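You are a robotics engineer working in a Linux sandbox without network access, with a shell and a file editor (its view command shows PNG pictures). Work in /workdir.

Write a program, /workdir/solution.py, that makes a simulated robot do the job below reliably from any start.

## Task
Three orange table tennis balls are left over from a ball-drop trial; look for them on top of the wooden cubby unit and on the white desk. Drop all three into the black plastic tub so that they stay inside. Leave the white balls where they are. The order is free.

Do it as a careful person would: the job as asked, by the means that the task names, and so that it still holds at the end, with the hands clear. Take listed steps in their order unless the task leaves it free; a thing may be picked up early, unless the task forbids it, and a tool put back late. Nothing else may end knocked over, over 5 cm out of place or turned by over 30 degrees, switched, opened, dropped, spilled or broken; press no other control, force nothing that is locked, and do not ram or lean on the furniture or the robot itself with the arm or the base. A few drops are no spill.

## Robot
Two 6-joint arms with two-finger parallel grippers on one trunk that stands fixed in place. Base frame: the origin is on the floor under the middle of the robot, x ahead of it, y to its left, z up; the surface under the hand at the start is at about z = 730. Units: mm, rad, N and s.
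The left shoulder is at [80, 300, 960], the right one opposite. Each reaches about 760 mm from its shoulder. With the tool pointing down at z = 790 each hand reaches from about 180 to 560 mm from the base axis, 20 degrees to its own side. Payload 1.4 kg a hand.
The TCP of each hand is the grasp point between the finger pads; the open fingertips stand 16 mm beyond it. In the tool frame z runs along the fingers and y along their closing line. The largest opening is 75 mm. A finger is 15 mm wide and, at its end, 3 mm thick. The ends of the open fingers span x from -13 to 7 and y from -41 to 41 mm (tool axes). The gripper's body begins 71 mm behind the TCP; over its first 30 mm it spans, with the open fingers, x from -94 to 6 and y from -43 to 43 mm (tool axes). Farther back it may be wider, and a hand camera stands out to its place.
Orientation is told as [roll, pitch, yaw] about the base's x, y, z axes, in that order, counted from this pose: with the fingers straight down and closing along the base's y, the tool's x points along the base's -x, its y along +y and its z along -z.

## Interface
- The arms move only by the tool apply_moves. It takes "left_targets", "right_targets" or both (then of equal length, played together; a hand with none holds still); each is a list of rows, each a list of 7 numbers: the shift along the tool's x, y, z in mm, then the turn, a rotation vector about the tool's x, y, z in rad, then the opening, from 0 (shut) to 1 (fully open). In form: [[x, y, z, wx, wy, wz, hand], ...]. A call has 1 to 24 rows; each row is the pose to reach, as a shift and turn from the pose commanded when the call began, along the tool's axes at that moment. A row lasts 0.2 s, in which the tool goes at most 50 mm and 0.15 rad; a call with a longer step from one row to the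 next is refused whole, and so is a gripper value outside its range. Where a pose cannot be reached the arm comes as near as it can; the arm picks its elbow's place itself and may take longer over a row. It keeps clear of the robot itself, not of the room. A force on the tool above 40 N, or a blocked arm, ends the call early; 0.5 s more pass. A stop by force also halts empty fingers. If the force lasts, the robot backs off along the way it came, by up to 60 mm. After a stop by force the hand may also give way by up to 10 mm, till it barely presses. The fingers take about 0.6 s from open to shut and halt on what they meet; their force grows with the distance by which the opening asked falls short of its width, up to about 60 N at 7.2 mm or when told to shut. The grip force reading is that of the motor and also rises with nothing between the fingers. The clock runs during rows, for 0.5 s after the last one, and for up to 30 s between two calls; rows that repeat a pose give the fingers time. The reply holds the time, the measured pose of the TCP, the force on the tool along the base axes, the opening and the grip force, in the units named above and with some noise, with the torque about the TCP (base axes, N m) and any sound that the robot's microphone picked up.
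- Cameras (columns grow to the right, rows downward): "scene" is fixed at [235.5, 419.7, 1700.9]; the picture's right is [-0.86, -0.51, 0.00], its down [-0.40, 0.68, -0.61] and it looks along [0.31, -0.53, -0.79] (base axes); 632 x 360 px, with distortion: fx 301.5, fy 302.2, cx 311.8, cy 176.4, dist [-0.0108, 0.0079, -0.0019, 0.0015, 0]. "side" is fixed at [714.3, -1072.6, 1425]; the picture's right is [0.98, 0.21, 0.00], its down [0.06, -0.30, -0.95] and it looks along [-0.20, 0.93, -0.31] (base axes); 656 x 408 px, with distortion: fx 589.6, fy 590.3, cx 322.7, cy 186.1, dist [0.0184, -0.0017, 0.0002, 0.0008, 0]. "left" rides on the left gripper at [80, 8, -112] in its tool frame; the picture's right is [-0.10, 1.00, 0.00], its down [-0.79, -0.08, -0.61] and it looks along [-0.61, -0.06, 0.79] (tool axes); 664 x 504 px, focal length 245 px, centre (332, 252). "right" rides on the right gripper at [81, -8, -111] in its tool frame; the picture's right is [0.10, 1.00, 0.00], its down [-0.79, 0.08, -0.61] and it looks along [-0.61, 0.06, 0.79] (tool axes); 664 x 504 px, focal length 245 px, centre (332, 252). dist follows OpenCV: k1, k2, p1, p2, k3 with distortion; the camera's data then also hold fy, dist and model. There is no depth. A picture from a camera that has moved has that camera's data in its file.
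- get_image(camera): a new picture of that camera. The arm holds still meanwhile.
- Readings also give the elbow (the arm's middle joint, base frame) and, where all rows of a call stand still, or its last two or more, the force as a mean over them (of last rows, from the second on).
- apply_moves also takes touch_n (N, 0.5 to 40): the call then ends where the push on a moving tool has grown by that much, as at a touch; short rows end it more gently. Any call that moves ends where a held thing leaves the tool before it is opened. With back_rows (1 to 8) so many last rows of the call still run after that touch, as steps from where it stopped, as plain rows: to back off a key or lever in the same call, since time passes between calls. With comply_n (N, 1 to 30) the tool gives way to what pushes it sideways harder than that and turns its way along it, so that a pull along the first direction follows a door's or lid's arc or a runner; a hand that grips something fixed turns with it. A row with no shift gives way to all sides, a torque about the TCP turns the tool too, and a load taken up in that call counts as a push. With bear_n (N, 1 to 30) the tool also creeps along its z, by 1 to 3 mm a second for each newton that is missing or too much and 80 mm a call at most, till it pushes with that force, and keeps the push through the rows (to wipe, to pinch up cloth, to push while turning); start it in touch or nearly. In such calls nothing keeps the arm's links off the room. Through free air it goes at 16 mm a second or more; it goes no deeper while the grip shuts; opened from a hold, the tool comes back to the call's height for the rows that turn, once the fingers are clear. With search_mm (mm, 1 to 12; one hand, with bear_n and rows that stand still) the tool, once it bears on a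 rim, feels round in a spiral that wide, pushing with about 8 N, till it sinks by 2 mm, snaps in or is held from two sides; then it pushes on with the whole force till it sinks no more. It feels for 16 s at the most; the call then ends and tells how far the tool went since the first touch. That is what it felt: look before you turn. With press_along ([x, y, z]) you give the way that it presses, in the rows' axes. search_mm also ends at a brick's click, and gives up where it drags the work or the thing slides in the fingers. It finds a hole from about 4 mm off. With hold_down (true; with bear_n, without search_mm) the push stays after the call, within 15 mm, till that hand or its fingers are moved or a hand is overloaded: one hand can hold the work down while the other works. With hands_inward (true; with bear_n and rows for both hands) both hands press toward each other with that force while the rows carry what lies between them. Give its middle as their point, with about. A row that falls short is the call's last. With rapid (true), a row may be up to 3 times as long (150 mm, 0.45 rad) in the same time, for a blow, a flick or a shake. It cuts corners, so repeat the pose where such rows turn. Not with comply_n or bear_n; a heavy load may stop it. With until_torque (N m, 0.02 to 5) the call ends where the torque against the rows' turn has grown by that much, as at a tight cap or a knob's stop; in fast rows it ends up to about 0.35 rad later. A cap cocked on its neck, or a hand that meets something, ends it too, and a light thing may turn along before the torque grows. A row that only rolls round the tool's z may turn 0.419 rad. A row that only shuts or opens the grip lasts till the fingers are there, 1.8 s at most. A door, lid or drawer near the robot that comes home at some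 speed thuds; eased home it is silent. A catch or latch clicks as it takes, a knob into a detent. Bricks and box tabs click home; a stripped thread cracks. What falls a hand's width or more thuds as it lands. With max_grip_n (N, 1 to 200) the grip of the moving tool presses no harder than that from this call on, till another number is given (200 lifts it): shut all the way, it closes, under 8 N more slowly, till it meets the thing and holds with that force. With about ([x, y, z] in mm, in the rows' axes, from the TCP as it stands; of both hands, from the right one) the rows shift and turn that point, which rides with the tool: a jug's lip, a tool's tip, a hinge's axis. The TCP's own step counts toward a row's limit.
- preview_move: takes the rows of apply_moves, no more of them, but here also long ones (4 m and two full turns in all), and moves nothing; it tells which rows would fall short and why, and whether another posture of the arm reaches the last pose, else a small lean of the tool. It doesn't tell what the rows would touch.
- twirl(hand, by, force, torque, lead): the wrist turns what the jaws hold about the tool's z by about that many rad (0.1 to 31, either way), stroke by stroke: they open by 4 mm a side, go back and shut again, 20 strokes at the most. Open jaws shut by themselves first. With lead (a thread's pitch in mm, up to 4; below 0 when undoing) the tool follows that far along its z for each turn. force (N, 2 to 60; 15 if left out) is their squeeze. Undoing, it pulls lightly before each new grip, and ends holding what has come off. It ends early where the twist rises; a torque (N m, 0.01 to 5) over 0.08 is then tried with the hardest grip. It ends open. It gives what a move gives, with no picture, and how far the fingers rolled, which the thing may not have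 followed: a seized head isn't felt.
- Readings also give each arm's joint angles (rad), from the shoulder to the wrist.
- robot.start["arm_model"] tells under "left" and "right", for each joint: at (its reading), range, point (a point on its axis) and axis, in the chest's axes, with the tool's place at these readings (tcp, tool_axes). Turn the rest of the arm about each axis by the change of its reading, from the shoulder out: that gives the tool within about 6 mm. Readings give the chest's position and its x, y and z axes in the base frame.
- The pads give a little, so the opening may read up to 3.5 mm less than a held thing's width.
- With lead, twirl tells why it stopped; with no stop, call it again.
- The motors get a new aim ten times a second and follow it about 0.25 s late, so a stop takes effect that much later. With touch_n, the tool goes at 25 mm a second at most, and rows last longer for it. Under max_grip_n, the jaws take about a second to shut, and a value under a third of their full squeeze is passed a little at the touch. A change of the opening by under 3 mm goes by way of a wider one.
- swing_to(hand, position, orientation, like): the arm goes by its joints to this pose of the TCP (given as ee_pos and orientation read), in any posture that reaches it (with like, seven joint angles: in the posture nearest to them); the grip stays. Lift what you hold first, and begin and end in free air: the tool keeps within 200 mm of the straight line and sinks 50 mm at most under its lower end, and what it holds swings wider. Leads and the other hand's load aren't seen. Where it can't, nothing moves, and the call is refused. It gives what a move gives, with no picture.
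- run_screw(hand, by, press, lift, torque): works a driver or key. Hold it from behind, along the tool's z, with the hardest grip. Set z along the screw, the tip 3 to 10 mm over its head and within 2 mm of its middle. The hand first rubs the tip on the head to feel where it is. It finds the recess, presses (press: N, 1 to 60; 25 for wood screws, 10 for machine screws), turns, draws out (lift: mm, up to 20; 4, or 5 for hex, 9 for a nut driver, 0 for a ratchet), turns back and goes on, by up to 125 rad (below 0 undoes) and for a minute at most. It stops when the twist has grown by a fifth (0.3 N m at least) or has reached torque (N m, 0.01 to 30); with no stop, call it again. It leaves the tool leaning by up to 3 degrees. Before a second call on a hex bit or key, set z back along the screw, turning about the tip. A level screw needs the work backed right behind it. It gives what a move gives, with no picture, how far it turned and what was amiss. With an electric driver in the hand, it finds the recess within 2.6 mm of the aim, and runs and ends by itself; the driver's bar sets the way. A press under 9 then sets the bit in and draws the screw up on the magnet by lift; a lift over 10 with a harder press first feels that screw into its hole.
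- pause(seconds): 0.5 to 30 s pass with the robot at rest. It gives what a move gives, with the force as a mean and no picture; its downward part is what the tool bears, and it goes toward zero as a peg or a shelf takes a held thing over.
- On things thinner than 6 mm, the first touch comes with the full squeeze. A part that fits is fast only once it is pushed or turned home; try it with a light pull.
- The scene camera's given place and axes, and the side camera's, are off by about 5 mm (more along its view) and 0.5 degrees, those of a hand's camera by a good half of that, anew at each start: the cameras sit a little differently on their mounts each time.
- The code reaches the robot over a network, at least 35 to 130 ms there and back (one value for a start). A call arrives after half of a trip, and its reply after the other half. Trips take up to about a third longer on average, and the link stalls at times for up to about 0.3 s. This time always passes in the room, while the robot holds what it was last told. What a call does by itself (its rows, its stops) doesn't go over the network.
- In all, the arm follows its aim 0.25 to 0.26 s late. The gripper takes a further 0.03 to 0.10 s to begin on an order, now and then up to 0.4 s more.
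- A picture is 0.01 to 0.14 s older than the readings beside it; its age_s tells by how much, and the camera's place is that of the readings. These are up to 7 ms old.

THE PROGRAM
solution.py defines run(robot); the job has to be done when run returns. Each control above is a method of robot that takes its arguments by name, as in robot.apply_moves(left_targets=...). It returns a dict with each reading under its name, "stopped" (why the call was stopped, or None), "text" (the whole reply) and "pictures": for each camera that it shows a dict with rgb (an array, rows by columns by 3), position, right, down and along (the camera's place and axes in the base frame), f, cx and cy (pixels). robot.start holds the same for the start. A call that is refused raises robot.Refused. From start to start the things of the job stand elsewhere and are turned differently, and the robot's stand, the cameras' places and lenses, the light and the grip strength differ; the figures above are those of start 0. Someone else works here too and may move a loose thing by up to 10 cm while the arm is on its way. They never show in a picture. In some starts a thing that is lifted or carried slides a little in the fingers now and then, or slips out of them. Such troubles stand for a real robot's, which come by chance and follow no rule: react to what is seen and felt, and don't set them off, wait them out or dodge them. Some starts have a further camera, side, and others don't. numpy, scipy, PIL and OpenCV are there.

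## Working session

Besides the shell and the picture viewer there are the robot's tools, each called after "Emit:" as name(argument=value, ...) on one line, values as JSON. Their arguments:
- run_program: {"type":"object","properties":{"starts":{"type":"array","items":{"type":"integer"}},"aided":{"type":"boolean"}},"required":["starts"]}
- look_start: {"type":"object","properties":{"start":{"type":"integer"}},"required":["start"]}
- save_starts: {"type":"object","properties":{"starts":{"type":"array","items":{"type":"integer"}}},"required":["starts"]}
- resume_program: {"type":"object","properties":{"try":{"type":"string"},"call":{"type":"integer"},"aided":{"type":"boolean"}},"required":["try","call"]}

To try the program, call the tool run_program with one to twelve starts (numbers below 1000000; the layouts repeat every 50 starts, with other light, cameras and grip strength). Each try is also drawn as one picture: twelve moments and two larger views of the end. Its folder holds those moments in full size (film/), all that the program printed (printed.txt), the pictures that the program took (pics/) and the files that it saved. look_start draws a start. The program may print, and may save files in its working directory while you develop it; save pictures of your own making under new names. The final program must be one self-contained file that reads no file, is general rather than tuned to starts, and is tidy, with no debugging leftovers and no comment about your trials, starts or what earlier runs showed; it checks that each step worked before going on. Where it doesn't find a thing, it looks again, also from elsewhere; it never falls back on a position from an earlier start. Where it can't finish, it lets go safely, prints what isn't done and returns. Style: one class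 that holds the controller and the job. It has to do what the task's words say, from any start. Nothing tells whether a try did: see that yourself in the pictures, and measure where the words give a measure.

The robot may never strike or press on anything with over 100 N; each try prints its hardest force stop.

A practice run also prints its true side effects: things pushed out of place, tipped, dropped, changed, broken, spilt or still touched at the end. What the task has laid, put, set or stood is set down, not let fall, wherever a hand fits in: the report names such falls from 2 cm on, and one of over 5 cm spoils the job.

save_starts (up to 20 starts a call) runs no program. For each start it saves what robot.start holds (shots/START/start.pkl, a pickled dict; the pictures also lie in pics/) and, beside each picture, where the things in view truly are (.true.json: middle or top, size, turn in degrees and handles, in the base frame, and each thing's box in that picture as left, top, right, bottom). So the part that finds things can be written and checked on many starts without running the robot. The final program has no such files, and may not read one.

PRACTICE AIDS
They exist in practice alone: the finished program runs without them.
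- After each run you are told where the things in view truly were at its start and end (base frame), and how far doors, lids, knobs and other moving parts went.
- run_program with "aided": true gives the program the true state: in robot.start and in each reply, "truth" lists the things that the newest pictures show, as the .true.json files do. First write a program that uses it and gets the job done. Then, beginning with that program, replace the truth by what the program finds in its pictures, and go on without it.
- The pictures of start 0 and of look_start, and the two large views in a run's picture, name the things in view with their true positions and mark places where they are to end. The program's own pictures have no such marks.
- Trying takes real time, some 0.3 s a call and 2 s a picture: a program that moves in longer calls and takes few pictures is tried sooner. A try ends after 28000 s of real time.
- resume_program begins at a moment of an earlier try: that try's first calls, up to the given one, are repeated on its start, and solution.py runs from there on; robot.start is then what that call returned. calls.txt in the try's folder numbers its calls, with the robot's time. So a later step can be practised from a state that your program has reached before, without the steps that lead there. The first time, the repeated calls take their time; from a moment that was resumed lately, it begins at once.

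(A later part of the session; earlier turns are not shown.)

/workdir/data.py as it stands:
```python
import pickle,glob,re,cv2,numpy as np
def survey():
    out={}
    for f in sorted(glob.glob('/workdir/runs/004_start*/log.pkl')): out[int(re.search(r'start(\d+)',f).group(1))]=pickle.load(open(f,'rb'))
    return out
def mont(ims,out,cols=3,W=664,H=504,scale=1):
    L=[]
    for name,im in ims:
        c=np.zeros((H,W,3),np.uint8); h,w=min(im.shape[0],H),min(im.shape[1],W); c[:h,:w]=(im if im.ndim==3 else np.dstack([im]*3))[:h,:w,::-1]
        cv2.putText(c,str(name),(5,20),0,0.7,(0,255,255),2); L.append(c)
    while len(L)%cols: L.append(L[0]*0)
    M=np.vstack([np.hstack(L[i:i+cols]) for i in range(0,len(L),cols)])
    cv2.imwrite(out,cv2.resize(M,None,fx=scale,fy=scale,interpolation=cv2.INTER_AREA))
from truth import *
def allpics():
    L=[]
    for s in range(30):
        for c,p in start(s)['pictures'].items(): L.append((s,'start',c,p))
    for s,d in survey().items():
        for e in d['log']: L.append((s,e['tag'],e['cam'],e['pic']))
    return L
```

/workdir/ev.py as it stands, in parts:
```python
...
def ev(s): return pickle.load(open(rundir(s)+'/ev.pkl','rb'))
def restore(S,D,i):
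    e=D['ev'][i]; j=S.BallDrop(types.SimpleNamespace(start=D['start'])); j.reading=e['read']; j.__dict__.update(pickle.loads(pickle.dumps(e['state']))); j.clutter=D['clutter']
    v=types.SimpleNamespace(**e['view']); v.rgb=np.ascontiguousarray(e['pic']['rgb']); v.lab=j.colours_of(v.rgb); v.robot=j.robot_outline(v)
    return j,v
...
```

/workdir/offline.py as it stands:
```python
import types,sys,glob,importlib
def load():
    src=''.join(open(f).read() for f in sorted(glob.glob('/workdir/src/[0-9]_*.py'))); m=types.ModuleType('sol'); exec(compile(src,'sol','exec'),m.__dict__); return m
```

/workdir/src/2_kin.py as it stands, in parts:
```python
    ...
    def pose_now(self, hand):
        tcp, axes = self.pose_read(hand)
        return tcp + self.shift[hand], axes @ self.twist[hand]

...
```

```bash
cd /workdir && cat src/4_world.py src/5_plan.py
```

```text
    # ----------------------------------------------------------------- furniture

    def without_robot(self, view, image):
        """The image with NaN where an arm or a ball may be in the way."""
        hidden = view.robot.astype(np.uint8)
        for ball in self.balls + [view.origin + distance * ray for ray, distance in view.sightings]:
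            depth = (ball - view.origin) @ view.axes[2]
            if depth > 2 * BALL_RADIUS:
                radius = 1.2 * BALL_RADIUS * view.focal[0] * np.linalg.norm(ball - view.origin) / depth ** 2
                cv2.circle(hidden, tuple(map(int, self.project(view, ball))), int(radius) + 1, 1, -1)
        image = image.astype(np.float32)
        image[hidden > 0] = np.nan
        return image

    def find_cubby(self, views, balls):
        """The top on which these balls lie: out from them, the first edges that all views agree on."""
        colours = [self.without_robot(view, view.lab) for view in views]
        steps = np.arange(-9, 660, 3.0)

        def first_edge(middle, outward, across, band):
            points = middle + steps[:, None, None] * outward + np.linspace(*band, 15)[:, None] * across
            total, count = np.zeros(len(steps) - 4), np.zeros(len(steps) - 4)
            for view, lab in zip(views, colours):
                strip = np.ma.masked_invalid(self.sample(lab, self.project(view, points)))
                change = strip[4:] - strip[:-4]
                valid = change[..., 0].count(1) >= 6
                change = np.linalg.norm(np.ma.median(change, axis=1).filled(0) * [0.6, 1, 1], axis=1)
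                total, count = total + valid * change / (change + 5), count + valid
            strength = total / (count + 0.3)
            rising = np.flatnonzero((strength > 0.42) & (steps[2:-2] > ((balls - middle) @ outward).max()))
            if not len(rising):
                return steps[-1], 0.0
            peak = rising[0] + strength[rising[0]:rising[0] + 5].argmax()
            return steps[peak + 2], strength[peak]

        def outline(middle, axes, bands=((-50, 50), (-50, 50))):
            edges = np.array([[first_edge(middle, sign * axes[i], axes[1 - i], bands[1 - i]) for i in (0, 1)]
                              for sign in (-1, 1)])
            score = edges[..., 1].sum() * (edges[..., 0].sum(0).min() > 150)
            return SimpleNamespace(middle=middle, axes=axes, low=-edges[0, :, 0], high=edges[1, :, 0], score=score)

        middle = np.mean(balls, 0) - BALL_RADIUS * UP
        options = [outline(middle + seed @ self.room_axes, self.room_axes)
                   for seed in grid([-50, 0, 50], [-50, 0, 50], [0])]
        if max(option.score for option in options) < 1.8:
            options += [outline(middle, turn("z", yaw) @ self.room_axes) for yaw in np.radians(np.arange(-44, 46, 4))]
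        cubby = max(options, key=lambda option: option.score)
        inward = np.append(np.clip(0, cubby.low + 120, cubby.high - 120), 0) @ cubby.axes
        wider = outline(cubby.middle + inward, cubby.axes, ((-110, 110), (-110, 110)))
        cubby = wider if wider.score > cubby.score - 0.2 else cubby
        return cubby if cubby.score > 1.0 else None

    def darkness(self, view):
        """1 where the view is as black as the tub's inside, 0 where it is bright, NaN where hidden."""
        bright = np.percentile(view.lab[..., 0], 85)
        value = view.lab[..., 0] + np.maximum(np.linalg.norm(view.lab[..., 1:], axis=-1) - 5, 0)
        return self.without_robot(view, np.clip(np.log(0.75 / (value / bright + 0.08)) / 2, 0, 1))

    def tub_contrast(self, views, darkness, centre, yaw):
        """How well a tub with its rim's middle at this place matches a dark mouth in the views."""
        half = TUB_MOUTH - TUB_CORNER
        angle = np.linspace(0, 2 * np.pi, 64, endpoint=False)
        circle = np.stack([np.cos(angle), np.sin(angle)], 1)
        ring = TUB_MOUTH * circle / np.abs(circle).max(1, keepdims=True)
        core = np.clip(ring, -half, half)
        points = centre + np.c_[core + TUB_CORNER * unit(ring - core), 0 * angle] @ turn("z", yaw).T
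        total = 0.0
        for view, dark in zip(views, darkness):
            depth = (points - view.origin) @ view.axes[2]
            if depth.min() < 30 or view.origin[2] < centre[2] + 30:
                continue
            rim = self.project(view, points)
            tangent = np.roll(rim, 1, 0) - np.roll(rim, -1, 0)
            normal = np.stack([tangent[:, 1], -tangent[:, 0]], 1) / (np.linalg.norm(tangent, axis=1)[:, None] + 1e-6)
            offsets = np.array([2, 5, 10, -2, -5, -10])[:, None] * view.focal[0] / depth
            values = self.sample(dark, rim + offsets[..., None] * normal)
            total += np.nansum(values[3:] - values[:3]) / (3 * len(rim))
        return total / len(views)

    def fit_tub(self, views, darkness, centre, yaw, free_height):
        """Climb from a guess to the tub pose that matches best."""
        def score(x):
            return self.tub_contrast(views, darkness, x[:3], x[3] / 100)

        best = np.append(centre, 100 * yaw)
        top = score(best)
        moves = grid([-1, 0, 1], [-1, 0, 1], [-1, 0, 1] if free_height else [0], [0])
        moves = np.vstack([moves, [0, 0, 0, -1], [0, 0, 0, 1]])
        for step in (12, 6, 3, 1.5):
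            for _ in range(15):
                value, index = max((score(best + step * move), i) for i, move in enumerate(moves))
                if value <= top:
                    break
                top, best = value, best + step * moves[index]
        return SimpleNamespace(centre=best[:3], yaw=best[3] / 100, score=top)

    def find_tub(self, views):
        """Sweep down for places that are black in every view, and fit the tub's mouth there."""
        darkness = [self.darkness(view) for view in views]
        xs, ys = np.arange(200, 1000, 12.0), np.arange(-650, 650, 12.0)
        guesses = []
        for z in np.arange(1150, DESK_Z + TUB_DEPTH - 20, -12.0):
            points = grid(xs, ys, [z])
            seen = np.array([self.sample(dark, self.project(view, points)) for view, dark in zip(views, darkness)])
            solid = np.nan_to_num(seen, nan=1.0).min(0) * (np.isfinite(seen).sum(0) >= 2)
            fill = ndimage.uniform_filter(solid.reshape(len(xs), len(ys)), 9).ravel()
            centre = points[fill > 0.85 * fill.max() - 1e-6]
            centre = centre[np.linalg.norm(centre - points[fill.argmax()], axis=1) < 120].mean(0)
            guesses.append(max((self.tub_contrast(views, darkness, centre, yaw), yaw, tuple(centre))
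                               for yaw in np.radians(np.arange(0, 180, 15))))
        tub = max((self.fit_tub(views, darkness, centre, yaw, True) for _, yaw, centre in sorted(guesses)[-3:]),
                  key=lambda fit: fit.score)
        return tub if tub.score > 0.12 else None

    def desk_pixels(self, view, floor):
        """Where a view shows the bare white desk."""
        colours = self.sample(self.without_robot(view, view.lab), self.project(view, floor))
        colours = colours[(colours[:, 0] > 45) & (np.linalg.norm(colours[:, 1:], axis=1) < 25)]
        if len(colours) < 50:
            return np.zeros(view.robot.shape, np.float32)
        white, lab = np.median(colours, 0), cv2.GaussianBlur(view.lab, (0, 0), 0.8)
        bare = (lab[..., 0] > 0.55 * white[0]) & (np.linalg.norm(lab[..., 1:] - white[1:], axis=-1) < 10)
        bare &= ~view.robot & (np.hypot(*np.gradient(lab[..., 0])) < 1.6)
        labels = ndimage.label(ndimage.binary_erosion(bare, iterations=3))[0]
        on_floor = self.sample(labels.astype(np.float32), np.rint(self.project(view, floor)))
        area = np.bincount(np.nan_to_num(on_floor).astype(int), minlength=labels.max() + 1) * GRID_STEP ** 2
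        wide = (area[labels] > 150 ** 2) & (labels > 0)
        return ndimage.binary_dilation(wide, iterations=4).astype(np.float32)

    def map_clutter(self, views):
        """Distances to what stands on the desk: a place is free if some view sees the desk through it."""
        points = GRID_START + GRID_STEP * grid(*map(np.arange, GRID_SHAPE)).reshape(GRID_SHAPE + (3,))
        floor = points[:, :, 0]
        votes = sum(self.sample(self.desk_pixels(view, floor.reshape(-1, 3)), self.project(view, points)) > 0.5
                    for view in views)
        desk = np.zeros(GRID_SHAPE[:2], np.uint8)
        labels, count = ndimage.label(ndimage.binary_opening(votes[..., 0] > 0, iterations=2))
        if count:
            widest = labels == np.bincount(labels.ravel())[1:].argmax() + 1
            cv2.fillConvexPoly(desk, cv2.convexHull(cv2.findNonZero(widest.astype(np.uint8))), 1)
        solid = ~np.logical_or.accumulate((votes > 0) | (points[..., 2] > DESK_Z + CLUTTER_HEIGHT), axis=2)
        solid &= (ndimage.binary_erosion(desk, iterations=2) & solid[..., 1])[..., None]
        for ball in self.balls:
            solid[np.linalg.norm(floor - ball, axis=-1) < 2.2 * BALL_RADIUS] = False
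        solid |= np.roll(solid, 1, axis=2)
        self.clutter = GRID_STEP * (ndimage.distance_transform_edt(~solid) - ndimage.distance_transform_edt(solid))

    # ------------------------------------------------------------------ planning

    def in_tub_axes(self, points):
        return (points - self.tub.centre) @ turn("z", self.tub.yaw)

    def beyond_rim(self, points):
        """How far points lie outside the tub's rim, seen from above."""
        return box_distance(np.abs(self.in_tub_axes(points)[..., :2]) - TUB_RIM + TUB_CORNER) - TUB_CORNER

    def furniture_distance(self, points):
        """Distances from points to the desk, the cubby unit, the tub and the things on the desk."""
        gaps = [points[..., 2] - DESK_Z, box_distance(np.maximum(STAND[0] - points, points - STAND[1]))]
        if self.cubby:
            local = (points - self.cubby.middle) @ self.cubby.axes.T
            sides = np.maximum(self.cubby.low - local[..., :2], local[..., :2] - self.cubby.high)
            sticking_out = np.clip((-local[..., 2:] - 70) / 3, 0, 15)
            gaps.append(box_distance(np.concatenate([sides - sticking_out, local[..., 2:]], -1)))
        if self.tub:
            outside = self.beyond_rim(points)
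            wall = np.maximum(outside, -outside - TUB_WALL)
            gaps.append(box_distance(np.stack([wall, points[..., 2] - self.tub.centre[2]], -1)))
        if self.clutter is not None:
            cells = (points - GRID_START) / GRID_STEP
            inside = np.clip(cells, 0, np.array(GRID_SHAPE) - 1)
            gaps.append(ndimage.map_coordinates(self.clutter, np.moveaxis(inside, -1, 0), order=1)
                        + GRID_STEP * (np.linalg.norm(cells - inside, axis=-1) - 0.5))
        return np.min(gaps, 0)

    def risk(self, hand, postures, opening, held=None, target=None, slack=0.0):
        """For each posture: near 0 with room all round, 1 where the arm touches something."""
        centres, radii, doubts = self.body(hand, postures, opening, held)
        other = HANDS[hand == "left"]
        arm = self.linkage(other, self.posture_now(other))
        spheres = [(ball, BALL_RADIUS + 3) for ball in self.balls if ball is not target]
        spheres += [(arm.tcp - 70 * arm.axes[:, 2], 110), (arm.pivot, 80)]
        gaps = np.min([self.furniture_distance(centres)]
                      + [np.linalg.norm(centres - middle, axis=-1) - radius for middle, radius in spheres], 0)
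        return np.exp(np.minimum((radii - gaps) / (doubts + slack), 6)).max(-1)

    def reach_cost(self, hand, tcp, axes):
        """Postures for these poses, and a cost that grows toward the arm's limits."""
        postures, spare = self.solve(hand, tcp, axes)
        cost = 0.5 * np.exp(-np.maximum(spare, 0) / 3) + 0.15 * postures[..., 4] ** 2 + 0.04 * postures[..., 5] ** 2
        return postures, np.where(spare > 0, cost, np.inf)

    def attitudes_toward(self, hand, place, headings, tilts, rolls):
        """Tool axes for all these angles (degrees), the headings counted from the arm's line to a place."""
        x, y = (place - self.hub[hand])[:2]
        heading, tilt, roll = np.radians(grid(headings, tilts, rolls)).T
        return self.attitude(np.arctan2(y, x) + heading, tilt, roll)

    def camera_at(self, hand, tcp, axes):
        """The place of the hand's camera, and its right, down and along as rows."""
        place, camera_axes = self.camera_mount(hand)
        return tcp + axes @ place, camera_axes @ np.swapaxes(axes, -1, -2)

    def in_picture(self, hand, tcp, axes, points):
        """For each pose and point: whether it lies in the hand camera's picture, clear of the hand."""
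        lens, camera_axes = self.camera_at(hand, tcp, axes)
        toward = points - lens[..., None, :]
        right, down, along = np.moveaxis(toward @ np.swapaxes(camera_axes, -1, -2), -1, 0)
        inside = (np.abs(right) < 1.3 * along) & (np.abs(down) < 0.98 * along)
        behind_hand = (down > -0.15 * along) & (np.abs(right) < 0.9 * along) & (along > 175)
        return inside & ~behind_hand

    def plan_grasp(self, hand, ball):
        """The safest way for this hand to take a ball, or None."""
        axes = self.attitudes_toward(hand, ball, np.arange(-40, 41, 5), np.arange(-10, 87, 2), np.arange(-90, 91, 6))
        slope = np.abs(axes[:, 2, 1])
        axes, slope = axes[slope < 0.65], slope[slope < 0.65]
        options = []
        for offset, opening, price in GRIPS:
            postures, cost = self.reach_cost(hand, ball - axes @ offset, axes)
            lens = self.camera_at(hand, ball - axes @ offset, axes)[0]
            cost += price + 0.6 * slope ** 2 + 0.1 * (1 + axes[:, 2, 2]) + 0.15 * (lens[:, 2] < ball[2] - BALL_RADIUS)
            for batch in np.array_split(np.argsort(cost), len(cost) // 500):
                if cost[batch[0]] > (options[-1][0] if len(options) == 12 else MOST_COST):
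                    break
                total = cost[batch] + self.risk(hand, postures[batch], opening, target=ball)
                options += [(total[i], np.array(offset, float), opening, axes[batch[i]])
                            for i in np.argsort(total)[:12] if total[i] < MOST_COST]
                options = sorted(options, key=lambda option: option[0])[:12]

        best = None
        for (cost, offset, opening, axes), lean in itertools.product(options, (0.0, 0.6, 1.5, 4.0)):
            back = unit(axes @ ((UP @ axes) * [lean, 0, lean] - [0, 0, 1]))
            path = ball - axes @ offset + np.linspace(0.15, 1, 8)[:, None] * STANDOFF * back
            postures, spare = self.solve(hand, path, axes)
            if spare.min() < 0 or back[2] < 0.4 or not self.sees_ball(hand, path[-1], axes, ball):
                continue
            cost += 0.5 * self.risk(hand, postures, opening, target=ball).max() + 0.01 * lean
            cost += self.risk(hand, postures[-1], opening, target=ball, slack=5)
            if best is None or cost < best.cost:
                best = SimpleNamespace(hand=hand, ball=ball, axes=axes, offset=offset, opening=opening,
                                       back=back, cost=cost)
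        if best:
            posture = self.solve(hand, *self.grasp_pose(best, 0))[0]
            best.risk = self.risk(hand, posture, best.opening, target=ball)
        return best

    def sees_ball(self, hand, tcp, axes, ball):
        poles = ball + np.outer([-0.8, 0.8], BALL_RADIUS * UP)
        way = np.linspace(self.camera_at(hand, tcp, axes)[0], poles[0], 25)[:-3]
        return self.in_picture(hand, tcp, axes, poles).all() and self.furniture_distance(way).min() > 0

    def plan_release(self, hand, offset):
        """Where this hand can let a ball go well inside the tub's rim and too low to bounce out."""
        spots = grid([-60, -48, -32, -16, 0, 16, 32, 48, 60], [-24, -12, 0, 12, 24], [-30, -15, 0, 12, 24, 36])
        places = self.tub.centre + spots @ turn("z", self.tub.yaw).T
        room = -self.beyond_rim(places) - TUB_WALL - BALL_RADIUS
        price = np.exp(-room / 9) + np.exp((spots[:, 2] - 36) / 14)
        axes = self.attitudes_toward(hand, self.tub.centre, np.arange(-30, 31, 10), np.arange(10, 87, 4),
                                     np.arange(-60, 61, 20))
        best = SimpleNamespace(cost=MOST_COST)
        for index in np.argsort(price):
            tcp = places[index] - axes @ offset
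            postures, cost = self.reach_cost(hand, tcp, axes)
            cost += price[index] + 0.8 * axes[:, 2, 1] ** 2
            few = np.flatnonzero(cost < best.cost)
            if not len(few):
                continue
            cost[few] += self.risk(hand, postures[few], RELEASE_OPENING, slack=3)
            for i, lean in itertools.product(few[np.argsort(cost[few])[:3]], (0.0, 0.5, 1.0)):
                back = unit(UP - lean * axes[i, :, 2] * [1, 1, 0])
                way, spare = self.solve(hand, tcp[i] + np.linspace(0.2, 1, 6)[:, None] * STANDOFF * back, axes[i])
                if cost[i] < best.cost and spare.min() > 0:
                    total = cost[i] + self.risk(hand, way, RELEASE_OPENING, offset, slack=1).max()
                    if total < best.cost:
                        best = SimpleNamespace(tcp=tcp[i], axes=axes[i], back=back, cost=total)
        return best if best.cost < MOST_COST else None

    def plan_peek(self, hand):
        """A safe posture from which the hand's camera sees most of the tub's floor, or None."""
        middle = self.tub.centre
        floor = middle + grid(np.linspace(-66, 66, 7), [-32, 0, 32], [24 - TUB_DEPTH]) @ turn("z", self.tub.yaw).T
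        outward = unit((middle - self.hub[hand]) * [1, 1, 0])
        axes = self.attitudes_toward(hand, middle, [-25, 0, 25], np.arange(20, 81, 6), np.arange(-90, 91, 30))
        places = middle + grid(np.arange(-120, 91, 15), [-60, -30, 0, 30, 60], np.arange(50, 201, 30)) @ np.array(
            [outward, np.cross(UP, outward), UP])
        tcp, axes = np.repeat(places, len(axes), 0), np.tile(axes, (len(places), 1, 1))
        postures, cost = self.reach_cost(hand, tcp, axes)
        tcp, axes, postures, cost = (part[cost < 0.5] for part in (tcp, axes, postures, cost))
        if not len(cost):
            return None
        lens = self.camera_at(hand, tcp, axes)[0][:, None]
        crossing = floor + (lens - floor) * (TUB_DEPTH - 24) / (lens - floor)[..., 2:]
        seen = self.in_picture(hand, tcp, axes, floor) & (lens[..., 2] > middle[2] + 40)
        cost = 0.2 * cost - (seen * np.clip((-self.beyond_rim(crossing) - 2) / 20, 0, 1)).mean(1)
        few = np.argsort(cost)[:400]
        risk = self.risk(hand, postures[few], FULL_OPENING, slack=8)
        best = np.argmin(cost[few] + risk + 9 * (risk > 0.2))
        return postures[few[best]] if risk[best] <= 0.2 else None

    def travel_length(self, hand, start, goal):
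        """About how far the hand and its camera go between two postures."""
        arm = self.linkage(hand, np.linspace(start, goal, 7))
        turned = Rotation.from_matrix(np.swapaxes(arm.axes[:-1], 1, 2) @ arm.axes[1:]).magnitude()
        return 6 * max(np.linalg.norm(np.diff(arm.tcp, axis=0), axis=1).max(), 280 * turned.max())

    def plan_route(self, hand, goal):
        """Postures that lead to a goal with room all the way, or None."""
        start, held = self.posture_now(hand), self.held[hand]
        opening = self.opening[hand] if held is None else 2 * BALL_RADIUS
        nodes = [start, goal]
        for end in (start, goal):
            tcp, axes = self.pose_at(hand, end)
            inward = unit((self.hub[hand] - tcp) * [1, 1, 0])
            for step in (60 * UP, 60 * UP + 60 * inward, 90 * inward, 150 * UP + 60 * inward):
                posture, spare = self.solve(hand, tcp + step, axes)
                nodes += [posture] if spare > 0 else []
            for distance, height, tilt in ((230, 960, 0.2), (250, 1100, 0.4), (330, 1180, 0.8), (450, 1200, 1.0)):
                nodes.append(self.polar(hand, distance, end[0], height, tilt))
        risks = self.risk(hand, np.array(nodes), opening, held, slack=6)
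        allowed = np.append(np.maximum(1.25 * risks[:2], 0.25), np.full(len(nodes) - 2, 0.25))

        queue, done = [(0.0, True, [0])], set()
        while queue:
            cost, checked, route = heapq.heappop(queue)
            last = route[-1]
            if last in done:
                continue
            if not checked:
                ends = nodes[route[-2]], nodes[last]
                way = np.linspace(*ends, int(self.travel_length(hand, *ends) / 10) + 2)
                risk = self.risk(hand, way, opening, held, slack=6)
                if risk.max() <= allowed[route[-2:]].max():
                    heapq.heappush(queue, (cost + 300 * (risk ** 1.5).sum(), True, route))
            elif last == 1:
                return [nodes[i] for i in route[1:]]
            else:
                done.add(last)
                for i in set(range(len(nodes))) - done:
                    heapq.heappush(queue, (cost + 60 + self.travel_length(hand, nodes[last], nodes[i]), False, route + [i]))
        return None
```

```bash
cd /workdir && cat src/6_move.py src/7_job.py; cat devhook.py; cat mk.sh lg.sh ev.py
```

```text
    # -------------------------------------------------------------------- motion

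    def send(self, rows):
        """Play rows; a stop, or a ball gone from the fingers, is a setback."""
        targets = {hand + "_targets": np.asarray(part, float).tolist() for hand, part in rows.items()}
        try:
            self.reading = self.robot.apply_moves(**targets, max_grip_n=GRIP_FORCE)
        except self.robot.Refused as refusal:
            raise Setback(f"a move was refused: {refusal}") from refusal
        for hand in rows:
            if self.held[hand] is not None and abs(self.reading[hand + "_width"] - 2 * BALL_RADIUS + 2) > 8:
                self.held[hand] = None
                raise Setback(f"the {hand} hand holds no ball")
        if self.reading["stopped"]:
            raise Setback(f"a move was stopped: {self.reading['stopped']}")

    def take_up_play(self, hand, step):
        """What to add to a change of posture for the big joints that turn back in it."""
        turns, before = np.array([step[0], step[1], step[2] - step[1]]), self.sliding[hand]
        self.sliding[hand] = np.where(np.abs(turns) > 0.008, np.sign(turns), before)
        return (self.sliding[hand] - before) @ JOINT_PLAY

    def move(self, goals, pace=12.0):
        """Take hands to postures along straight lines in joint space, at up to pace mm a row."""
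        starts = {hand: self.posture_now(hand) for hand in goals}
        count = int(1.3 * max(self.travel_length(hand, starts[hand], goals[hand]) for hand in goals) / pace) + 1
        if count > 23:
            self.move({hand: (starts[hand] + goals[hand]) / 2 for hand in goals}, pace)
            self.move(goals, pace)
            return
        share = np.arange(1, count + 1) / count
        share = np.append(share - 0.3 * np.sin(2 * np.pi * share) / (2 * np.pi), 1.0)[:, None]
        rows = {}
        for hand, goal in goals.items():
            (tcp, axes), step = self.pose_read(hand), goal - starts[hand]
            arm = self.linkage(hand, starts[hand] + share * step + self.take_up_play(hand, step))
            grip = 0.0 if self.held[hand] is not None else self.opening[hand] / FULL_OPENING
            rows[hand] = np.c_[(arm.tcp - tcp) @ axes, Rotation.from_matrix(axes.T @ arm.axes).as_rotvec(),
                               np.full(len(share), grip)]
        self.send(rows)
        for hand, goal in goals.items():
            if np.linalg.norm(self.pose_now(hand)[0] - self.pose_at(hand, goal)[0]) > 35:
                raise Setback(f"the {hand} hand did not get where it was sent")

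    def move_to(self, hand, tcp, axes):
        self.move({hand: self.solve(hand, tcp, axes)[0]})

    def move_by(self, hand, step):
        tcp, axes = self.pose_now(hand)
        self.move_to(hand, tcp + step, axes)

    def work_grip(self, hand, opening):
        """Open the fingers to this width, or with 0 shut them on a ball."""
        if opening:
            self.held[hand], self.opening[hand] = None, opening
        self.send({hand: [[0, 0, 0, 0, 0, 0, opening / FULL_OPENING]] * 3})

    def travel(self, hand, goal):
        route = self.plan_route(hand, goal)
        if route is None:
            raise Setback(f"the {hand} hand has no free way")
        for posture in route:
            self.move({hand: posture}, 30.0 if self.held[hand] is None else 24.0)

    def travel_to(self, hand, tcp, axes):
        """Travel to a pose; the hand's shift holds only near where it was measured."""
        if np.linalg.norm(tcp - self.pose_now(hand)[0]) > 250:
            self.shift[hand] = np.zeros(3)
        self.travel(hand, self.solve(hand, tcp, axes)[0])

    def trim(self, hand, offset, target, tolerance):
        """Bring a point of the tool in line with a target by the wrist, whose joints stick least.

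        Returns where the target then lies from that point, in the tool's axes.
        """
        def miss_at(tcp, axes):
            return ((target - tcp)[..., None, :] @ axes)[..., 0, :] - offset

        for _ in range(4):
            miss, posture = miss_at(*self.pose_now(hand)), self.posture_now(hand)
            if np.linalg.norm(miss[:2]) < tolerance:
                break
            trials = miss_at(*self.pose_at(hand, posture + 0.01 * np.eye(6)[3:5]))
            slope = (trials - miss_at(*self.pose_at(hand, posture)))[:, :2].T / 0.01
            posture[3:5] -= np.clip(np.linalg.solve(slope, miss[:2]), -0.03, 0.03)
            self.move({hand: posture})
        return miss_at(*self.pose_now(hand))

    # ------------------------------------------------------------ looking around

    def lookout(self, hand, distance, inward, height, tilt):
        return self.polar(hand, distance, -SIDE[hand] * np.radians(inward), height, np.radians(tilt))

    def park(self, hand):
        self.travel(hand, self.lookout(hand, *LOOKOUTS[0][1]))

    def seen_in_tub(self, view, ray, distance):
        """Whether a sighting goes through the tub's mouth and ends below it."""
        to_rim = (self.tub.centre[2] - view.origin[2]) / min(ray[2], -1e-6)
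        return 0 < to_rim < distance and self.beyond_rim(view.origin + to_rim * ray) < 0

    def begin(self):
        """Learn how the room lies, and draw both hands straight back from whatever is before them."""
        pictures = self.robot.start["pictures"]
        views = [self.make_view(camera, pictures[camera]) for camera in self.fixed_cameras]
        self.find_room_axes(views)
        self.desk_views = views + [self.make_view(hand, pictures[hand]) for hand in HANDS if hand in pictures]
        distance, _, height, tilt = DRAWN_BACK
        self.move({hand: self.polar(hand, distance, self.posture_now(hand)[0], height, np.radians(tilt))
                   for hand in HANDS}, 30.0)

    def survey(self, lookouts):
        """Look from a low and a high place with both hands, and find the balls and the tub anew."""
        self.shift = {hand: np.zeros(3) for hand in HANDS}
        self.opening = {hand: FULL_OPENING for hand in HANDS}
        views = []
        for place in lookouts:
            if self.clutter is None:
                self.move({hand: self.lookout(hand, *place) for hand in HANDS}, 30.0)
            else:
                for hand in HANDS:
                    self.travel(hand, self.lookout(hand, *place))
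            views += [self.look(hand) for hand in HANDS]
        low, high = views[:2], views[2:] + [self.look(camera) for camera in self.fixed_cameras]

        balls = [ball for ball in self.locate_balls(high + low) if len(ball.seen) > 1
                 or ball.seen[0][0].camera in HANDS and self.rests_level(ball.place)]
        self.align(high, [ball for ball in balls if ball.place[2] > DESK_Z + 250])
        self.balls = [ball.place for ball in balls]
        tub = self.find_tub(high)
        if tub is None:
            raise Setback("the tub is not seen")
        self.tub = tub
        self.balls = [ball.place for ball in balls if not any(
            self.seen_in_tub(view, ray, np.linalg.norm(ball.place - view.origin)) for view, ray in ball.seen)]
        on_top = [ball for ball in self.balls if ball[2] > DESK_Z + 150]
        if self.cubby is None and on_top:
            self.cubby = self.find_cubby(high, np.array(on_top))
        if self.cubby is None:
            raise Setback("the cubby unit is not seen")
        if self.clutter is None:
            self.map_clutter(self.desk_views + low + high)
        self.dropped = min(self.dropped, max(BALL_COUNT - len(self.balls), 0))

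    def rests_level(self, place):
        """Whether a ball at this place would lie on the desk or on the cubby unit."""
        levels = [DESK_Z] + ([self.cubby.middle[2]] if self.cubby else [])
        return any(abs(place[2] - BALL_RADIUS - level) < 30 for level in levels)

    def count_in_tub(self, hand):
        """Look into the tub and count the balls on its floor."""
        posture = self.plan_peek(hand)
        if posture is not None:
            self.opening[hand] = FULL_OPENING
            self.travel(hand, posture)
            view, count = self.look(hand), 0
            for ray, distance in view.sightings:
                if self.seen_in_tub(view, ray, distance):
                    to_floor = (self.tub.centre[2] - TUB_DEPTH + 24 - view.origin[2]) / ray[2]
                    mirrored = self.beyond_rim(view.origin + to_floor * ray) > -BALL_RADIUS
                    count += not mirrored and 0.8 < distance / to_floor < 1.4
            self.counted = max(self.counted, count)
        self.park(hand)

    # ------------------------------------------------------------------- picking

    def best_grasp(self):
        """The easiest grasp by a hand that also reaches the tub; what failed before counts against it."""
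        options = []
        for hand in HANDS if self.balls else ():
            release = self.plan_release(hand, np.array(GRIPS[1][0], float))
            for ball in self.balls if release else ():
                failed = sum(1 + (other == hand) for other, place in self.failures
                             if np.linalg.norm(place - ball) < 15)
                grasp = self.plan_grasp(hand, ball) if failed < 6 else None
                if grasp:
                    options.append((grasp.cost + release.cost + 0.5 * failed, grasp))
        return min(options, key=lambda option: option[0])[1] if options else None

    @staticmethod
    def grasp_pose(grasp, standoff):
        return grasp.ball - grasp.axes @ grasp.offset + standoff * grasp.back, grasp.axes

    def sight_ball(self, hand, ball, allowed):
        """Correct the hand's place by the ball as its camera sees it. False if the ball has moved."""
        view = self.look(hand)
        others = [other for other in self.balls if other is not ball]
        places = [view.origin + distance * ray for ray, distance in view.sightings]
        misses = [ball - place for place in places if np.linalg.norm((ball - place) * [1, 1, 5]) < 150
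                  and all(np.linalg.norm(place - other) > 25 for other in others)]
        if not misses:
            raise Setback("a ball is not where it was")
        miss = min(misses, key=np.linalg.norm)
        if np.linalg.norm(miss[:2]) > allowed:
            ball[:2] -= miss[:2]
            return False
        self.shift[hand] += miss
        return True

    def get_ready(self, grasp):
        """Go to where the approach begins and see the ball from there; plan anew as often as needed."""
        hand, ball = grasp.hand, grasp.ball
        for _ in range(4):
            self.opening[hand] = grasp.opening
            self.travel_to(hand, *self.grasp_pose(grasp, STANDOFF))
            if self.sight_ball(hand, ball, 18):
                posture, spare = self.solve(hand, *self.grasp_pose(grasp, 0))
                if spare > 0 and self.risk(hand, posture, grasp.opening, target=ball) < grasp.risk + 0.2:
                    return grasp
            grasp = self.plan_grasp(hand, ball)
            if grasp is None:
                break
        raise Setback(f"the {hand} hand finds no way to a ball")

    def close_in(self, grasp):
        """Bring the open fingers round the ball by sight. False if the ball has moved meanwhile."""
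        hand, ball = grasp.hand, grasp.ball

        def still_there(allowed):
            return not self.sees_ball(hand, *self.pose_now(hand), ball) or self.sight_ball(hand, ball, allowed)

        for standoff, allowed in ((0.65 * STANDOFF, 10), (0.35 * STANDOFF, 8), (2, 6)):
            tcp, axes = self.grasp_pose(grasp, standoff)
            self.move_to(hand, tcp + 2 * UP, axes)
            if not still_there(allowed):
                return False
        miss = self.trim(hand, grasp.offset, ball, 1.2)
        for _ in range(3):
            if miss[2] < 3 - 0.15 * grasp.offset[2]:
                break
            self.move_by(hand, miss[2] * self.pose_now(hand)[1][:, 2])
            miss = self.trim(hand, grasp.offset, ball, 1.2)
        if np.abs(miss[:2]).max() > 5 or grasp.offset[2] + miss[2] > 13:
            raise Setback(f"the {hand} hand does not get round a ball")
        return still_there(6)

    def pick(self, grasp):
        """Take a ball, lift it and see that it is held."""
        hand, ball = grasp.hand, grasp.ball
        self.failures.append((hand, ball.copy()))
        for _ in range(3):
            grasp = self.get_ready(grasp)
            try:
                if self.close_in(grasp):
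                    self.balls = [other for other in self.balls if other is not ball]
                    self.held[hand], self.last_grasp = grasp.offset, grasp
                    self.work_grip(hand, 0)
            finally:
                self.back_off(grasp)
            if self.held[hand] is not None:
                self.check_hold(hand)
                self.failures.pop()
                return
            grasp = self.plan_grasp(hand, ball)
            if grasp is None:
                break
        raise Setback(f"the {hand} hand could not take a ball")

    def back_off(self, grasp):
        """Leave a ball's place the way the hand came; empty fingers open first."""
        hand = grasp.hand
        if self.held[hand] is None and self.reading[hand + "_width"] < grasp.opening - 5:
            self.work_grip(hand, grasp.opening)
        left = (self.grasp_pose(grasp, STANDOFF)[0] - self.pose_now(hand)[0]) @ grasp.back
        self.move_by(hand, 4 * UP + np.clip(left, 0, STANDOFF) * grasp.back)

    def check_hold(self, hand):
        """See where the ball sits between the fingers."""
        view, (tcp, axes) = self.look(hand), self.pose_now(hand)
        if view.in_hand is not None:
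            self.held[hand] = (view.in_hand - tcp) @ axes * [1, 0, 1]
        return view

    def put_back(self, hand):
        """Set a ball that can't be delivered down where it was taken from."""
        grasp = self.last_grasp
        grasp.offset = self.held[hand]
        self.travel_to(hand, *self.grasp_pose(grasp, STANDOFF))
        for standoff in (0.4 * STANDOFF, 0):
            self.move_to(hand, *self.grasp_pose(grasp, standoff))
        self.work_grip(hand, grasp.opening)
        self.back_off(grasp)

    # ---------------------------------------------------------------- delivering

    def sight_tub(self, hand, view):
        """Correct the hand's place by the tub's mouth as its camera sees it. False if it has moved."""
        dark = [self.darkness(view)]
        fit = self.fit_tub([view], dark, self.tub.centre, self.tub.yaw, True)
        miss = self.tub.centre - fit.centre
        if fit.score > 0.15 and np.linalg.norm(miss) < 18:
            self.shift[hand] += miss
            return True
        return False

    def deliver(self, hand, tub_just_seen):
        """Carry the held ball into the tub's mouth and let it go."""
        release = self.plan_release(hand, self.held[hand])
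        if release is None:
            self.put_back(hand)
            raise Setback(f"the {hand} hand does not reach the tub")
        self.travel_to(hand, release.tcp + STANDOFF * release.back, release.axes)
        if not self.sight_tub(hand, self.check_hold(hand)) and not tub_just_seen:
            raise Setback("the tub is not where it was")
        try:
            for standoff in (0.4 * STANDOFF, 0):
                self.move_to(hand, release.tcp + standoff * release.back, release.axes)
            self.trim(hand, np.zeros(3), release.tcp, 5)
            tcp, axes = self.pose_now(hand)
            ball = tcp + axes @ self.held[hand]
            if self.beyond_rim(ball) > -TUB_WALL - BALL_RADIUS or ball[2] > self.tub.centre[2] + 50:
                raise Setback("the ball is not over the tub's mouth")
            self.work_grip(hand, RELEASE_OPENING)
            self.dropped += 1
        finally:
            self.move_by(hand, STANDOFF * release.back)
        self.count_in_tub(hand)

    # ----------------------------------------------------------------------- job

    def work(self):
        """Pick and deliver till all balls are in; after each setback look at the whole place again."""
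        surveys, in_vain, outdated = 0, 0, True
        for _ in range(MOST_STEPS):
            just_seen, outdated = outdated, False
            try:
                if just_seen:
                    surveys += 1
                    self.survey(LOOKOUTS[in_vain % len(LOOKOUTS)])
                holder = next((hand for hand in HANDS if self.held[hand] is not None), None)
                grasp = None if holder else self.best_grasp()
                if holder:
                    self.deliver(holder, just_seen)
                elif grasp:
                    self.pick(grasp)
                elif just_seen and not self.balls and self.dropped >= BALL_COUNT:
                    return
                elif just_seen:
                    self.count_in_tub("right")
                    raise Setback("no ball is in sight and in reach")
                else:
                    outdated = True
                if self.counted >= BALL_COUNT:
                    return
                in_vain = 0
            except Setback as setback:
                print(f"Looking again: {setback}.")
                outdated, in_vain = True, in_vain + 1
                if in_vain > 5:
                    return

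    def finish(self):
        """Leave the hands empty and clear, and tell what is not done."""
        for hand in HANDS if self.clutter is not None else ():
            try:
                if self.held[hand] is not None:
                    self.put_back(hand)
                self.park(hand)
            except Setback as setback:
                print(f"Not done: the {hand} hand is not drawn back ({setback}).")
        missing = BALL_COUNT - max(self.dropped, self.counted)
        if missing > 0:
            print(f"Not done: {missing} of the {BALL_COUNT} orange balls did not get into the tub.")
        else:
            print(f"All {BALL_COUNT} orange balls are dropped into the tub; {self.counted} are seen lying in it.")

    def run(self):
        try:
            self.begin()
        except Setback as setback:
            print(f"Going on from where the hands are: {setback}.")
        self.work()
        self.finish()


def run(robot):
    BallDrop(robot).run()


# ---- development logging (not part of the final program)
import functools as _ft, pickle as _pk, time as _tm, traceback as _tb
_LOG = open("dev.txt", "w"); _EV = []; _TRUTH = [None]
np.set_printoptions(precision=1, suppress=True, linewidth=200)
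def _p(*a): print(*a, file=_LOG, flush=True)
def _wrap(name, show):
    f = getattr(BallDrop, name)
    @_ft.wraps(f)
    def g(self, *a, **k):
        try: r = f(self, *a, **k)
        except Setback as e:
            if not getattr(e, "told", 0): e.told = 1; _p(f"{self.reading['clock']:6.1f} !! SETBACK in {name}: {e}")
            raise
        t = show(self, r, *a, **k)
        if t: _p(f"{self.reading['clock']:6.1f} {name} {t}")
        return r
    setattr(BallDrop, name, g)
def _d(q): return np.degrees(q).round().astype(int)
def _tb_():
    return [np.array(t["centre"], float) for t in (_TRUTH[0] or []) if t["name"] == "table tennis ball"]
def _mv(s, r, goals, pace=12):
    o = ""
    for h, q in goals.items():
        a = s.linkage(h, q); p, R = s.pose_read(h)
        o += f"{h[0]} {a.tcp.round()} q{_d(q)} err{p-a.tcp} {np.degrees(Rotation.from_matrix(R@a.axes.T).as_rotvec())} F{np.array(s.reading[h+'_force']).round()} w{s.reading[h+'_width']} "
    return o
_wrap("move", _mv)
_wrap("send", lambda s, r, rows: " ".join(l for l in s.reading["text"].split("\n") if any(w in l for w in ("reach", "sound", "heard", "thud", "short")))[:200])
_wrap("work_grip", lambda s, r, h, o, *a: f"{h[0]} {o} -> w{s.reading[h+'_width']} f{s.reading[h+'_finger_force']}")
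_wrap("survey", lambda s, r, l: f"balls {[b.round() for b in s.balls]} tub {s.tub.centre} {np.degrees(s.tub.yaw):.0f} {s.tub.score:.2f} twist {[np.degrees(Rotation.from_matrix(s.twist[h]).as_rotvec()) for h in HANDS]}")
_wrap("best_grasp", lambda s, g, *a: "None" if g is None else f"{g.hand} {g.ball} q{_d(s.solve(g.hand,g.ball-g.axes@g.offset,g.axes)[0])} off{g.offset} back{g.back} cost{g.cost:.2f}")
_wrap("sight_tub", lambda s, r, h, v: f"{r} shift{s.shift[h]}")
_wrap("trim", lambda s, r, *a: f"{r}")
_wrap("get_ready", lambda s, g, *a: f"q{_d(s.solve(g.hand,*s.grasp_pose(g,0))[0])} spare{s.solve(g.hand,*s.grasp_pose(g,0))[1]:.0f} off{g.offset} cost{g.cost:.2f} risk{g.risk:.2f} mount{s.mount_choices[s.mount_votes[g.hand].argmax()]}")
for _n in ("pick","deliver","close_in","travel"): _wrap(_n, lambda *a, **k: "")
_wrap("sight_ball", lambda s, r, h, b, al: f"{r} shift{s.shift[h]} intool{(b-s.pose_now(h)[0])@s.pose_now(h)[1]} truth-model{min([t-b for t in _tb_()] or [np.zeros(3)],key=np.linalg.norm)}")
_wrap("check_hold", lambda s, v, h: f"held {None if v.in_hand is None else (v.in_hand-s.pose_now(h)[0])@s.pose_now(h)[1]}")
_wrap("count_in_tub", lambda s, r, *a: f"= {s.counted}")
_look = BallDrop.look
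def _look2(self, camera):
    r = self.robot.get_image(camera=camera); _TRUTH[0] = r.get("truth")
    v = self.make_view(camera, r["pictures"][camera])
    _EV.append(dict(cam=camera, pic=r["pictures"][camera], truth=r.get("truth"), view={k: x for k, x in v.__dict__.items() if k not in ("rgb", "lab", "robot")},
                    read={k: x for k, x in self.reading.items() if k not in ("pictures", "text", "truth")},
                    state=_pk.loads(_pk.dumps({k: getattr(self, k) for k in ("twist", "shift", "balls", "tub", "cubby", "held", "opening", "room_axes")}))))
    _p(f"       look#{len(_EV)-1} {camera} {len(v.sightings)}")
    return v
BallDrop.look = _look2
def run(robot):
    j = BallDrop(robot)
    try: j.run()
    except Exception: _p(_tb.format_exc()); print(_tb.format_exc()[-400:])
    _pk.dump(dict(ev=_EV, start=robot.start, clutter=j.clutter), open("ev.pkl", "wb"))
#!/bin/sh
cd /workdir; cat src/[0-9]_*.py > solution.py; [ "$1" = dev ] && cat devhook.py >> solution.py; python -c "import ast;ast.parse(open('solution.py').read())"; wc -l solution.py
#!/bin/sh
# compact log of the last run of a start
d=$(ls -d /workdir/runs/*_start$1 | tail -1); echo "== $d"; grep -vE "${2:-look#| move |work_grip . 56|heard: thud$}" $d/dev.txt | sed 's/array//g; s/  */ /g' | cut -c1-${3:-190}
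import pickle,glob,sys,types,numpy as np,cv2
from data import mont
def rundir(s): return sorted(glob.glob(f'/workdir/runs/*_start{s}'))[-1] if not isinstance(s,str) or s.isdigit() else '/workdir/runs/'+s
def ev(s): return pickle.load(open(rundir(s)+'/ev.pkl','rb'))
def restore(S,D,i):
    e=D['ev'][i]; j=S.BallDrop(types.SimpleNamespace(start=D['start'])); j.reading=e['read']; j.__dict__.update(pickle.loads(pickle.dumps(e['state']))); j.clutter=D['clutter']
    v=types.SimpleNamespace(**e['view']); v.rgb=np.ascontiguousarray(e['pic']['rgb']); v.lab=j.colours_of(v.rgb); v.robot=j.robot_outline(v)
    return j,v
if __name__=='__main__':
    from offline import load
    S=load(); L=[]
    for a in sys.argv[1:]:
        s,ii=a.split(':'); D=ev(s)
        for i in map(int,ii.split(',')):
            j,v=restore(S,D,i); im=v.rgb.copy()
            for r,d in v.sightings: cv2.drawMarker(im,tuple(map(int,j.project(v,v.origin+r))),(0,255,0),0,8)
            L.append((f'{s}#{i} {v.camera}',im))
    mont(L,'tmp/a.png',cols=min(3,len(L)),scale=1 if len(L)<5 else .75)
```

```bash
cd /workdir && ./lg.sh 0 'zzz' 170 | sed -n '/ 6[0-9]\.[0-9] /,/ 12[0-9]\.[0-9] /p' | head -70
```

```text
 64.6 move r [ 594. -79. 1144.] q[ 28 60 22 55 5 -82] err[-2.5 -1. -1.4] [-0. 0.4 -0.6] F[8. 4. 4.] w74.7 
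 look#13 right 3
 69.9 move r [ 341. -169. 1236.] q[24 99 50 54 -1 0] err[ 1.1 -2.1 4.4] [-0.2 -1.4 0. ] F[1. 0. 3.] w74.7 
 69.9 count_in_tub = 1
 69.9 best_grasp right [ 617.3 120.5 1053.8] q[38 44 -6 86 5 1] off[-3. 0. 0.] back[-0.7 -0.4 0.6] cost0.28
```

```bash
cd /workdir && ./lg.sh 0 'zzz' 170 | awk '/69.9 best_grasp/{f=1} f' | head -50
```

```text
 69.9 best_grasp right [ 617.3 120.5 1053.8] q[38 44 -6 86 5 1] off[-3. 0. 0.] back[-0.7 -0.4 0.6] cost0.28
 79.1 move r [ 569. 91. 1093.] q[39 59 -8 86 6 1] err[-5.7 3.2 -5.3] [-0. 0.9 0.4] F[4. 2. 3.] w65.5 
 look#14 right 2
 79.1 !! SETBACK in sight_ball: a ball is not where it was
 82.7 move l [ 259. 317. 1080.] q[ 5 106 26 16 0 2] err[ 1.3 -1.9 0.7] [-0. -1. -0.3] F[ 3. -1. 2.] w75.0 
 86.1 move r [ 502. -173. 1081.] q[17 84 9 52 3 1] err[ 0.5 -0.5 0.3] [-0.1 -0.3 -0.5] F[-1. -1. -2.] w75.0 
 89.5 move r [ 259. -317. 1080.] q[ -6 109 26 20 -1 0] err[-0.1 -2.4 2.7] [-0.2 -0.6 -0. ] F[2. 0. 2.] w75.0 
 89.5 move r [ 259. -317. 1080.] q[ -6 109 26 20 -1 0] err[-0.1 -2.4 2.7] [-0.2 -0.6 -0. ] F[2. 0. 2.] w75.0 
 look#15 left 0
 look#16 right 2
 92.0 send left hand out of reach, approached as far as the arm can: row 4 (row 4: joint 4 at its end (1 is at the shoulder); short by 14.0 mm and 0.017 rad)
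 92.0 !! SETBACK in move: the left hand did not get where it was sent
 95.0 move l [ 215. 144. 1100.] q[-45 108 30 25 0 2] err[-3.1 2.3 3.5] [-0.4 -0.4 -0.4] F[ 0. -0. 0.] w75.0 
 98.0 move r [ 215. -144. 1100.] q[ 45 112 30 29 0 0] err[-2.2 0.2 0. ] [0.2 0.6 0.1] F[2. 0. 2.] w75.0 
 look#17 left 1
 look#18 right 1
 101.2 move l [ 330. 111. 1200.] q[-35 99 41 51 0 2] err[ 2.3 -0. -6.1] [0.8 0.9 0.1] F[-2. 0. -5.] w75.0 
 103.4 move r [ 330. -111. 1200.] q[ 34 103 39 54 -1 0] err[ 2.3 1.4 -3.5] [-0.8 0.2 0.3] F[-2. -1. -2.] w75.0 
 look#19 left 3
 look#20 right 2
 look#21 scene 2
 look#22 side 2
 103.4 survey balls [([ 616., 120., 1052.]), ([ 667., 12., 1054.])] tub [ 638.2 -126.7 1028.5] 0 0.54 twist [([-0.3, 0.8, -2.2]), ([ 0.2, 4.4, -0.3])]
 103.4 best_grasp right [ 667. 12. 1054.2] q[ 19 38 3 78 -38 -7] off[-3. 0. 0.] back[-0.1 -0.2 1. ] cost0.40
 114.3 move r [ 658. -2. 1119.] q[ 18 37 20 78 -39 -8] err[-1.1 2.6 24.7] [ 1.3 -2.4 -0.3] F[-10. -3. -3.] w66.0 
 look#23 right 1
 114.3 !! SETBACK in sight_ball: a ball is not where it was
 117.3 move l [ 233. 200. 1060.] q[-30 107 21 16 0 2] err[ 3.3 -3. 3. ] [-1.1 -1.3 -0.3] F[ 3. -1. 4.] w75.0 
 120.4 move r [ 473. -60. 1115.] q[ 24 73 21 47 -20 -4] err[-0.9 -0.2 13.2] [ 1.3 -3.7 0.7] F[6. 3. 6.] w74.8 
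 123.7 move r [ 233. -200. 1060.] q[ 29 111 22 19 -1 -1] err[-2.6 1.2 2.8] [ 0.2 0.3 -0.2] F[ 0. -0. 0.] w74.8 
 123.7 move r [ 233. -200. 1060.] q[ 29 111 22 19 -1 -1] err[-2.6 1.2 2.8] [ 0.2 0.3 -0.2] F[ 0. -0. 0.] w74.8 
 look#24 left 0
 look#25 right 0
 127.3 move l [ 341. 169. 1230.] q[-25 97 50 51 0 2] err[ 2.3 -1.9 -6.6] [ 0.7 1.3 -0.1] F[-3. 0. -5.] w75.0 
 129.9 move r [ 341. -169. 1230.] q[ 25 101 48 54 -1 0] err[ 2.6 0.2 -4.9] [-1. 1. -0.2] F[-3. -2. -5.] w74.8 
 look#26 left 2
 look#27 right 2
 look#28 scene 2
 look#29 side 2
 129.9 survey balls [([ 618., 120., 1053.]), ([ 667., 13., 1053.])] tub [ 639.8 -127.3 1028.5] 0 0.54 twist [([-0.3, 0.7, -2.2]), ([ 0.1, 4.3, -0.2])]
 129.9 best_grasp left [ 618.5 120.3 1052.7] q[-18 64 1 63 0 2] off[-2. 0. 4.] back[-0.6 0.2 0.8] cost0.19
 140.4 move l [ 572. 135. 1107.] q[-18 73 10 63 0 2] err[-0.7 1.2 2.3] [0. 0. 0.1] F[ 2. -1. 3.] w63.1 
 look#30 left 2
 140.4 sight_ball True shift[-7.4 10.2 5.2] intool[25.8 -8.1 82.2] truth-model[ 0.5 -7.3 -6.7]
 140.4 get_ready q[-19 62 1 63 -1 2] spare69 off[-2. 0. 4.] cost0.19 risk0.07 mount[ 0. -0.8 3. ]
 143.6 move l [ 594. 120. 1085.] q[-19 68 6 63 -1 2] err[0.1 0.2 1.2] [-0.2 -0.3 -0.1] F[-10. 4. -4.] w63.0 
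 look#31 left 2
 143.6 sight_ball True shift[-2.6 9.5 3.6] intool[19.4 -1.2 42.4] truth-model[ 0.5 -7.3 -6.7]
 146.1 move l [ 602. 117. 1070.] q[-19 66 4 63 -1 2] err[-0.3 0. 0. ] [0.1 0.2 0.1] F[-6. 3. -3.] w66.0 
 look#32 left 3
```

```bash
cd /workdir && python ev.py 008_start0:14,23 && python - <<'E'
from ev import *
from offline import load
S=load(); D=ev('008_start0')
np.set_printoptions(precision=1,suppress=True)
for i in (14,23):
    j,v=restore(S,D,i)
    print(i,'origin',v.origin,'balls',j.balls,[ (v.origin+d*r).round() for r,d in v.sightings], 'tcp',j.pose_now('right')[0], j.shift)
    print([ (t['name'],t['centre']) for t in D['ev'][i]['truth'] if 'ball' in t['name']])
E
```

```text
14 origin [ 459.9   20.8 1029.7] balls [array([ 617.3,  120.5, 1053.8]), array([ 667.2,   12.2, 1053.3])] [array([ 708.,  193., 1116.]), array([ 793.,  219., 1137.])] tcp [ 563.7   93.7 1087.4] {'left': array([0., 0., 0.]), 'right': array([0., 0., 0.])}
[('table tennis ball', [667.0, 5.0, 1046.0]), ('table tennis ball', [619.0, 113.0, 1046.0]), ('table tennis ball', [613.0, -131.0, 912.0])]
23 origin [ 592.2 -108.5 1090.6] balls [array([ 616.2,  120.1, 1052.1]), array([ 667. ,   12. , 1054.2])] [array([ 706.,   94., 1185.])] tcp [ 657.1    0.9 1144.2] {'left': array([0., 0., 0.]), 'right': array([0., 0., 0.])}
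[('table tennis ball', [667.0, 5.0, 1046.0]), ('table tennis ball', [619.0, 113.0, 1046.0]), ('ball tube cap', [580.0, -290.0, 868.0]), ('ball tube', [580.0, -290.0, 797.0])]
```

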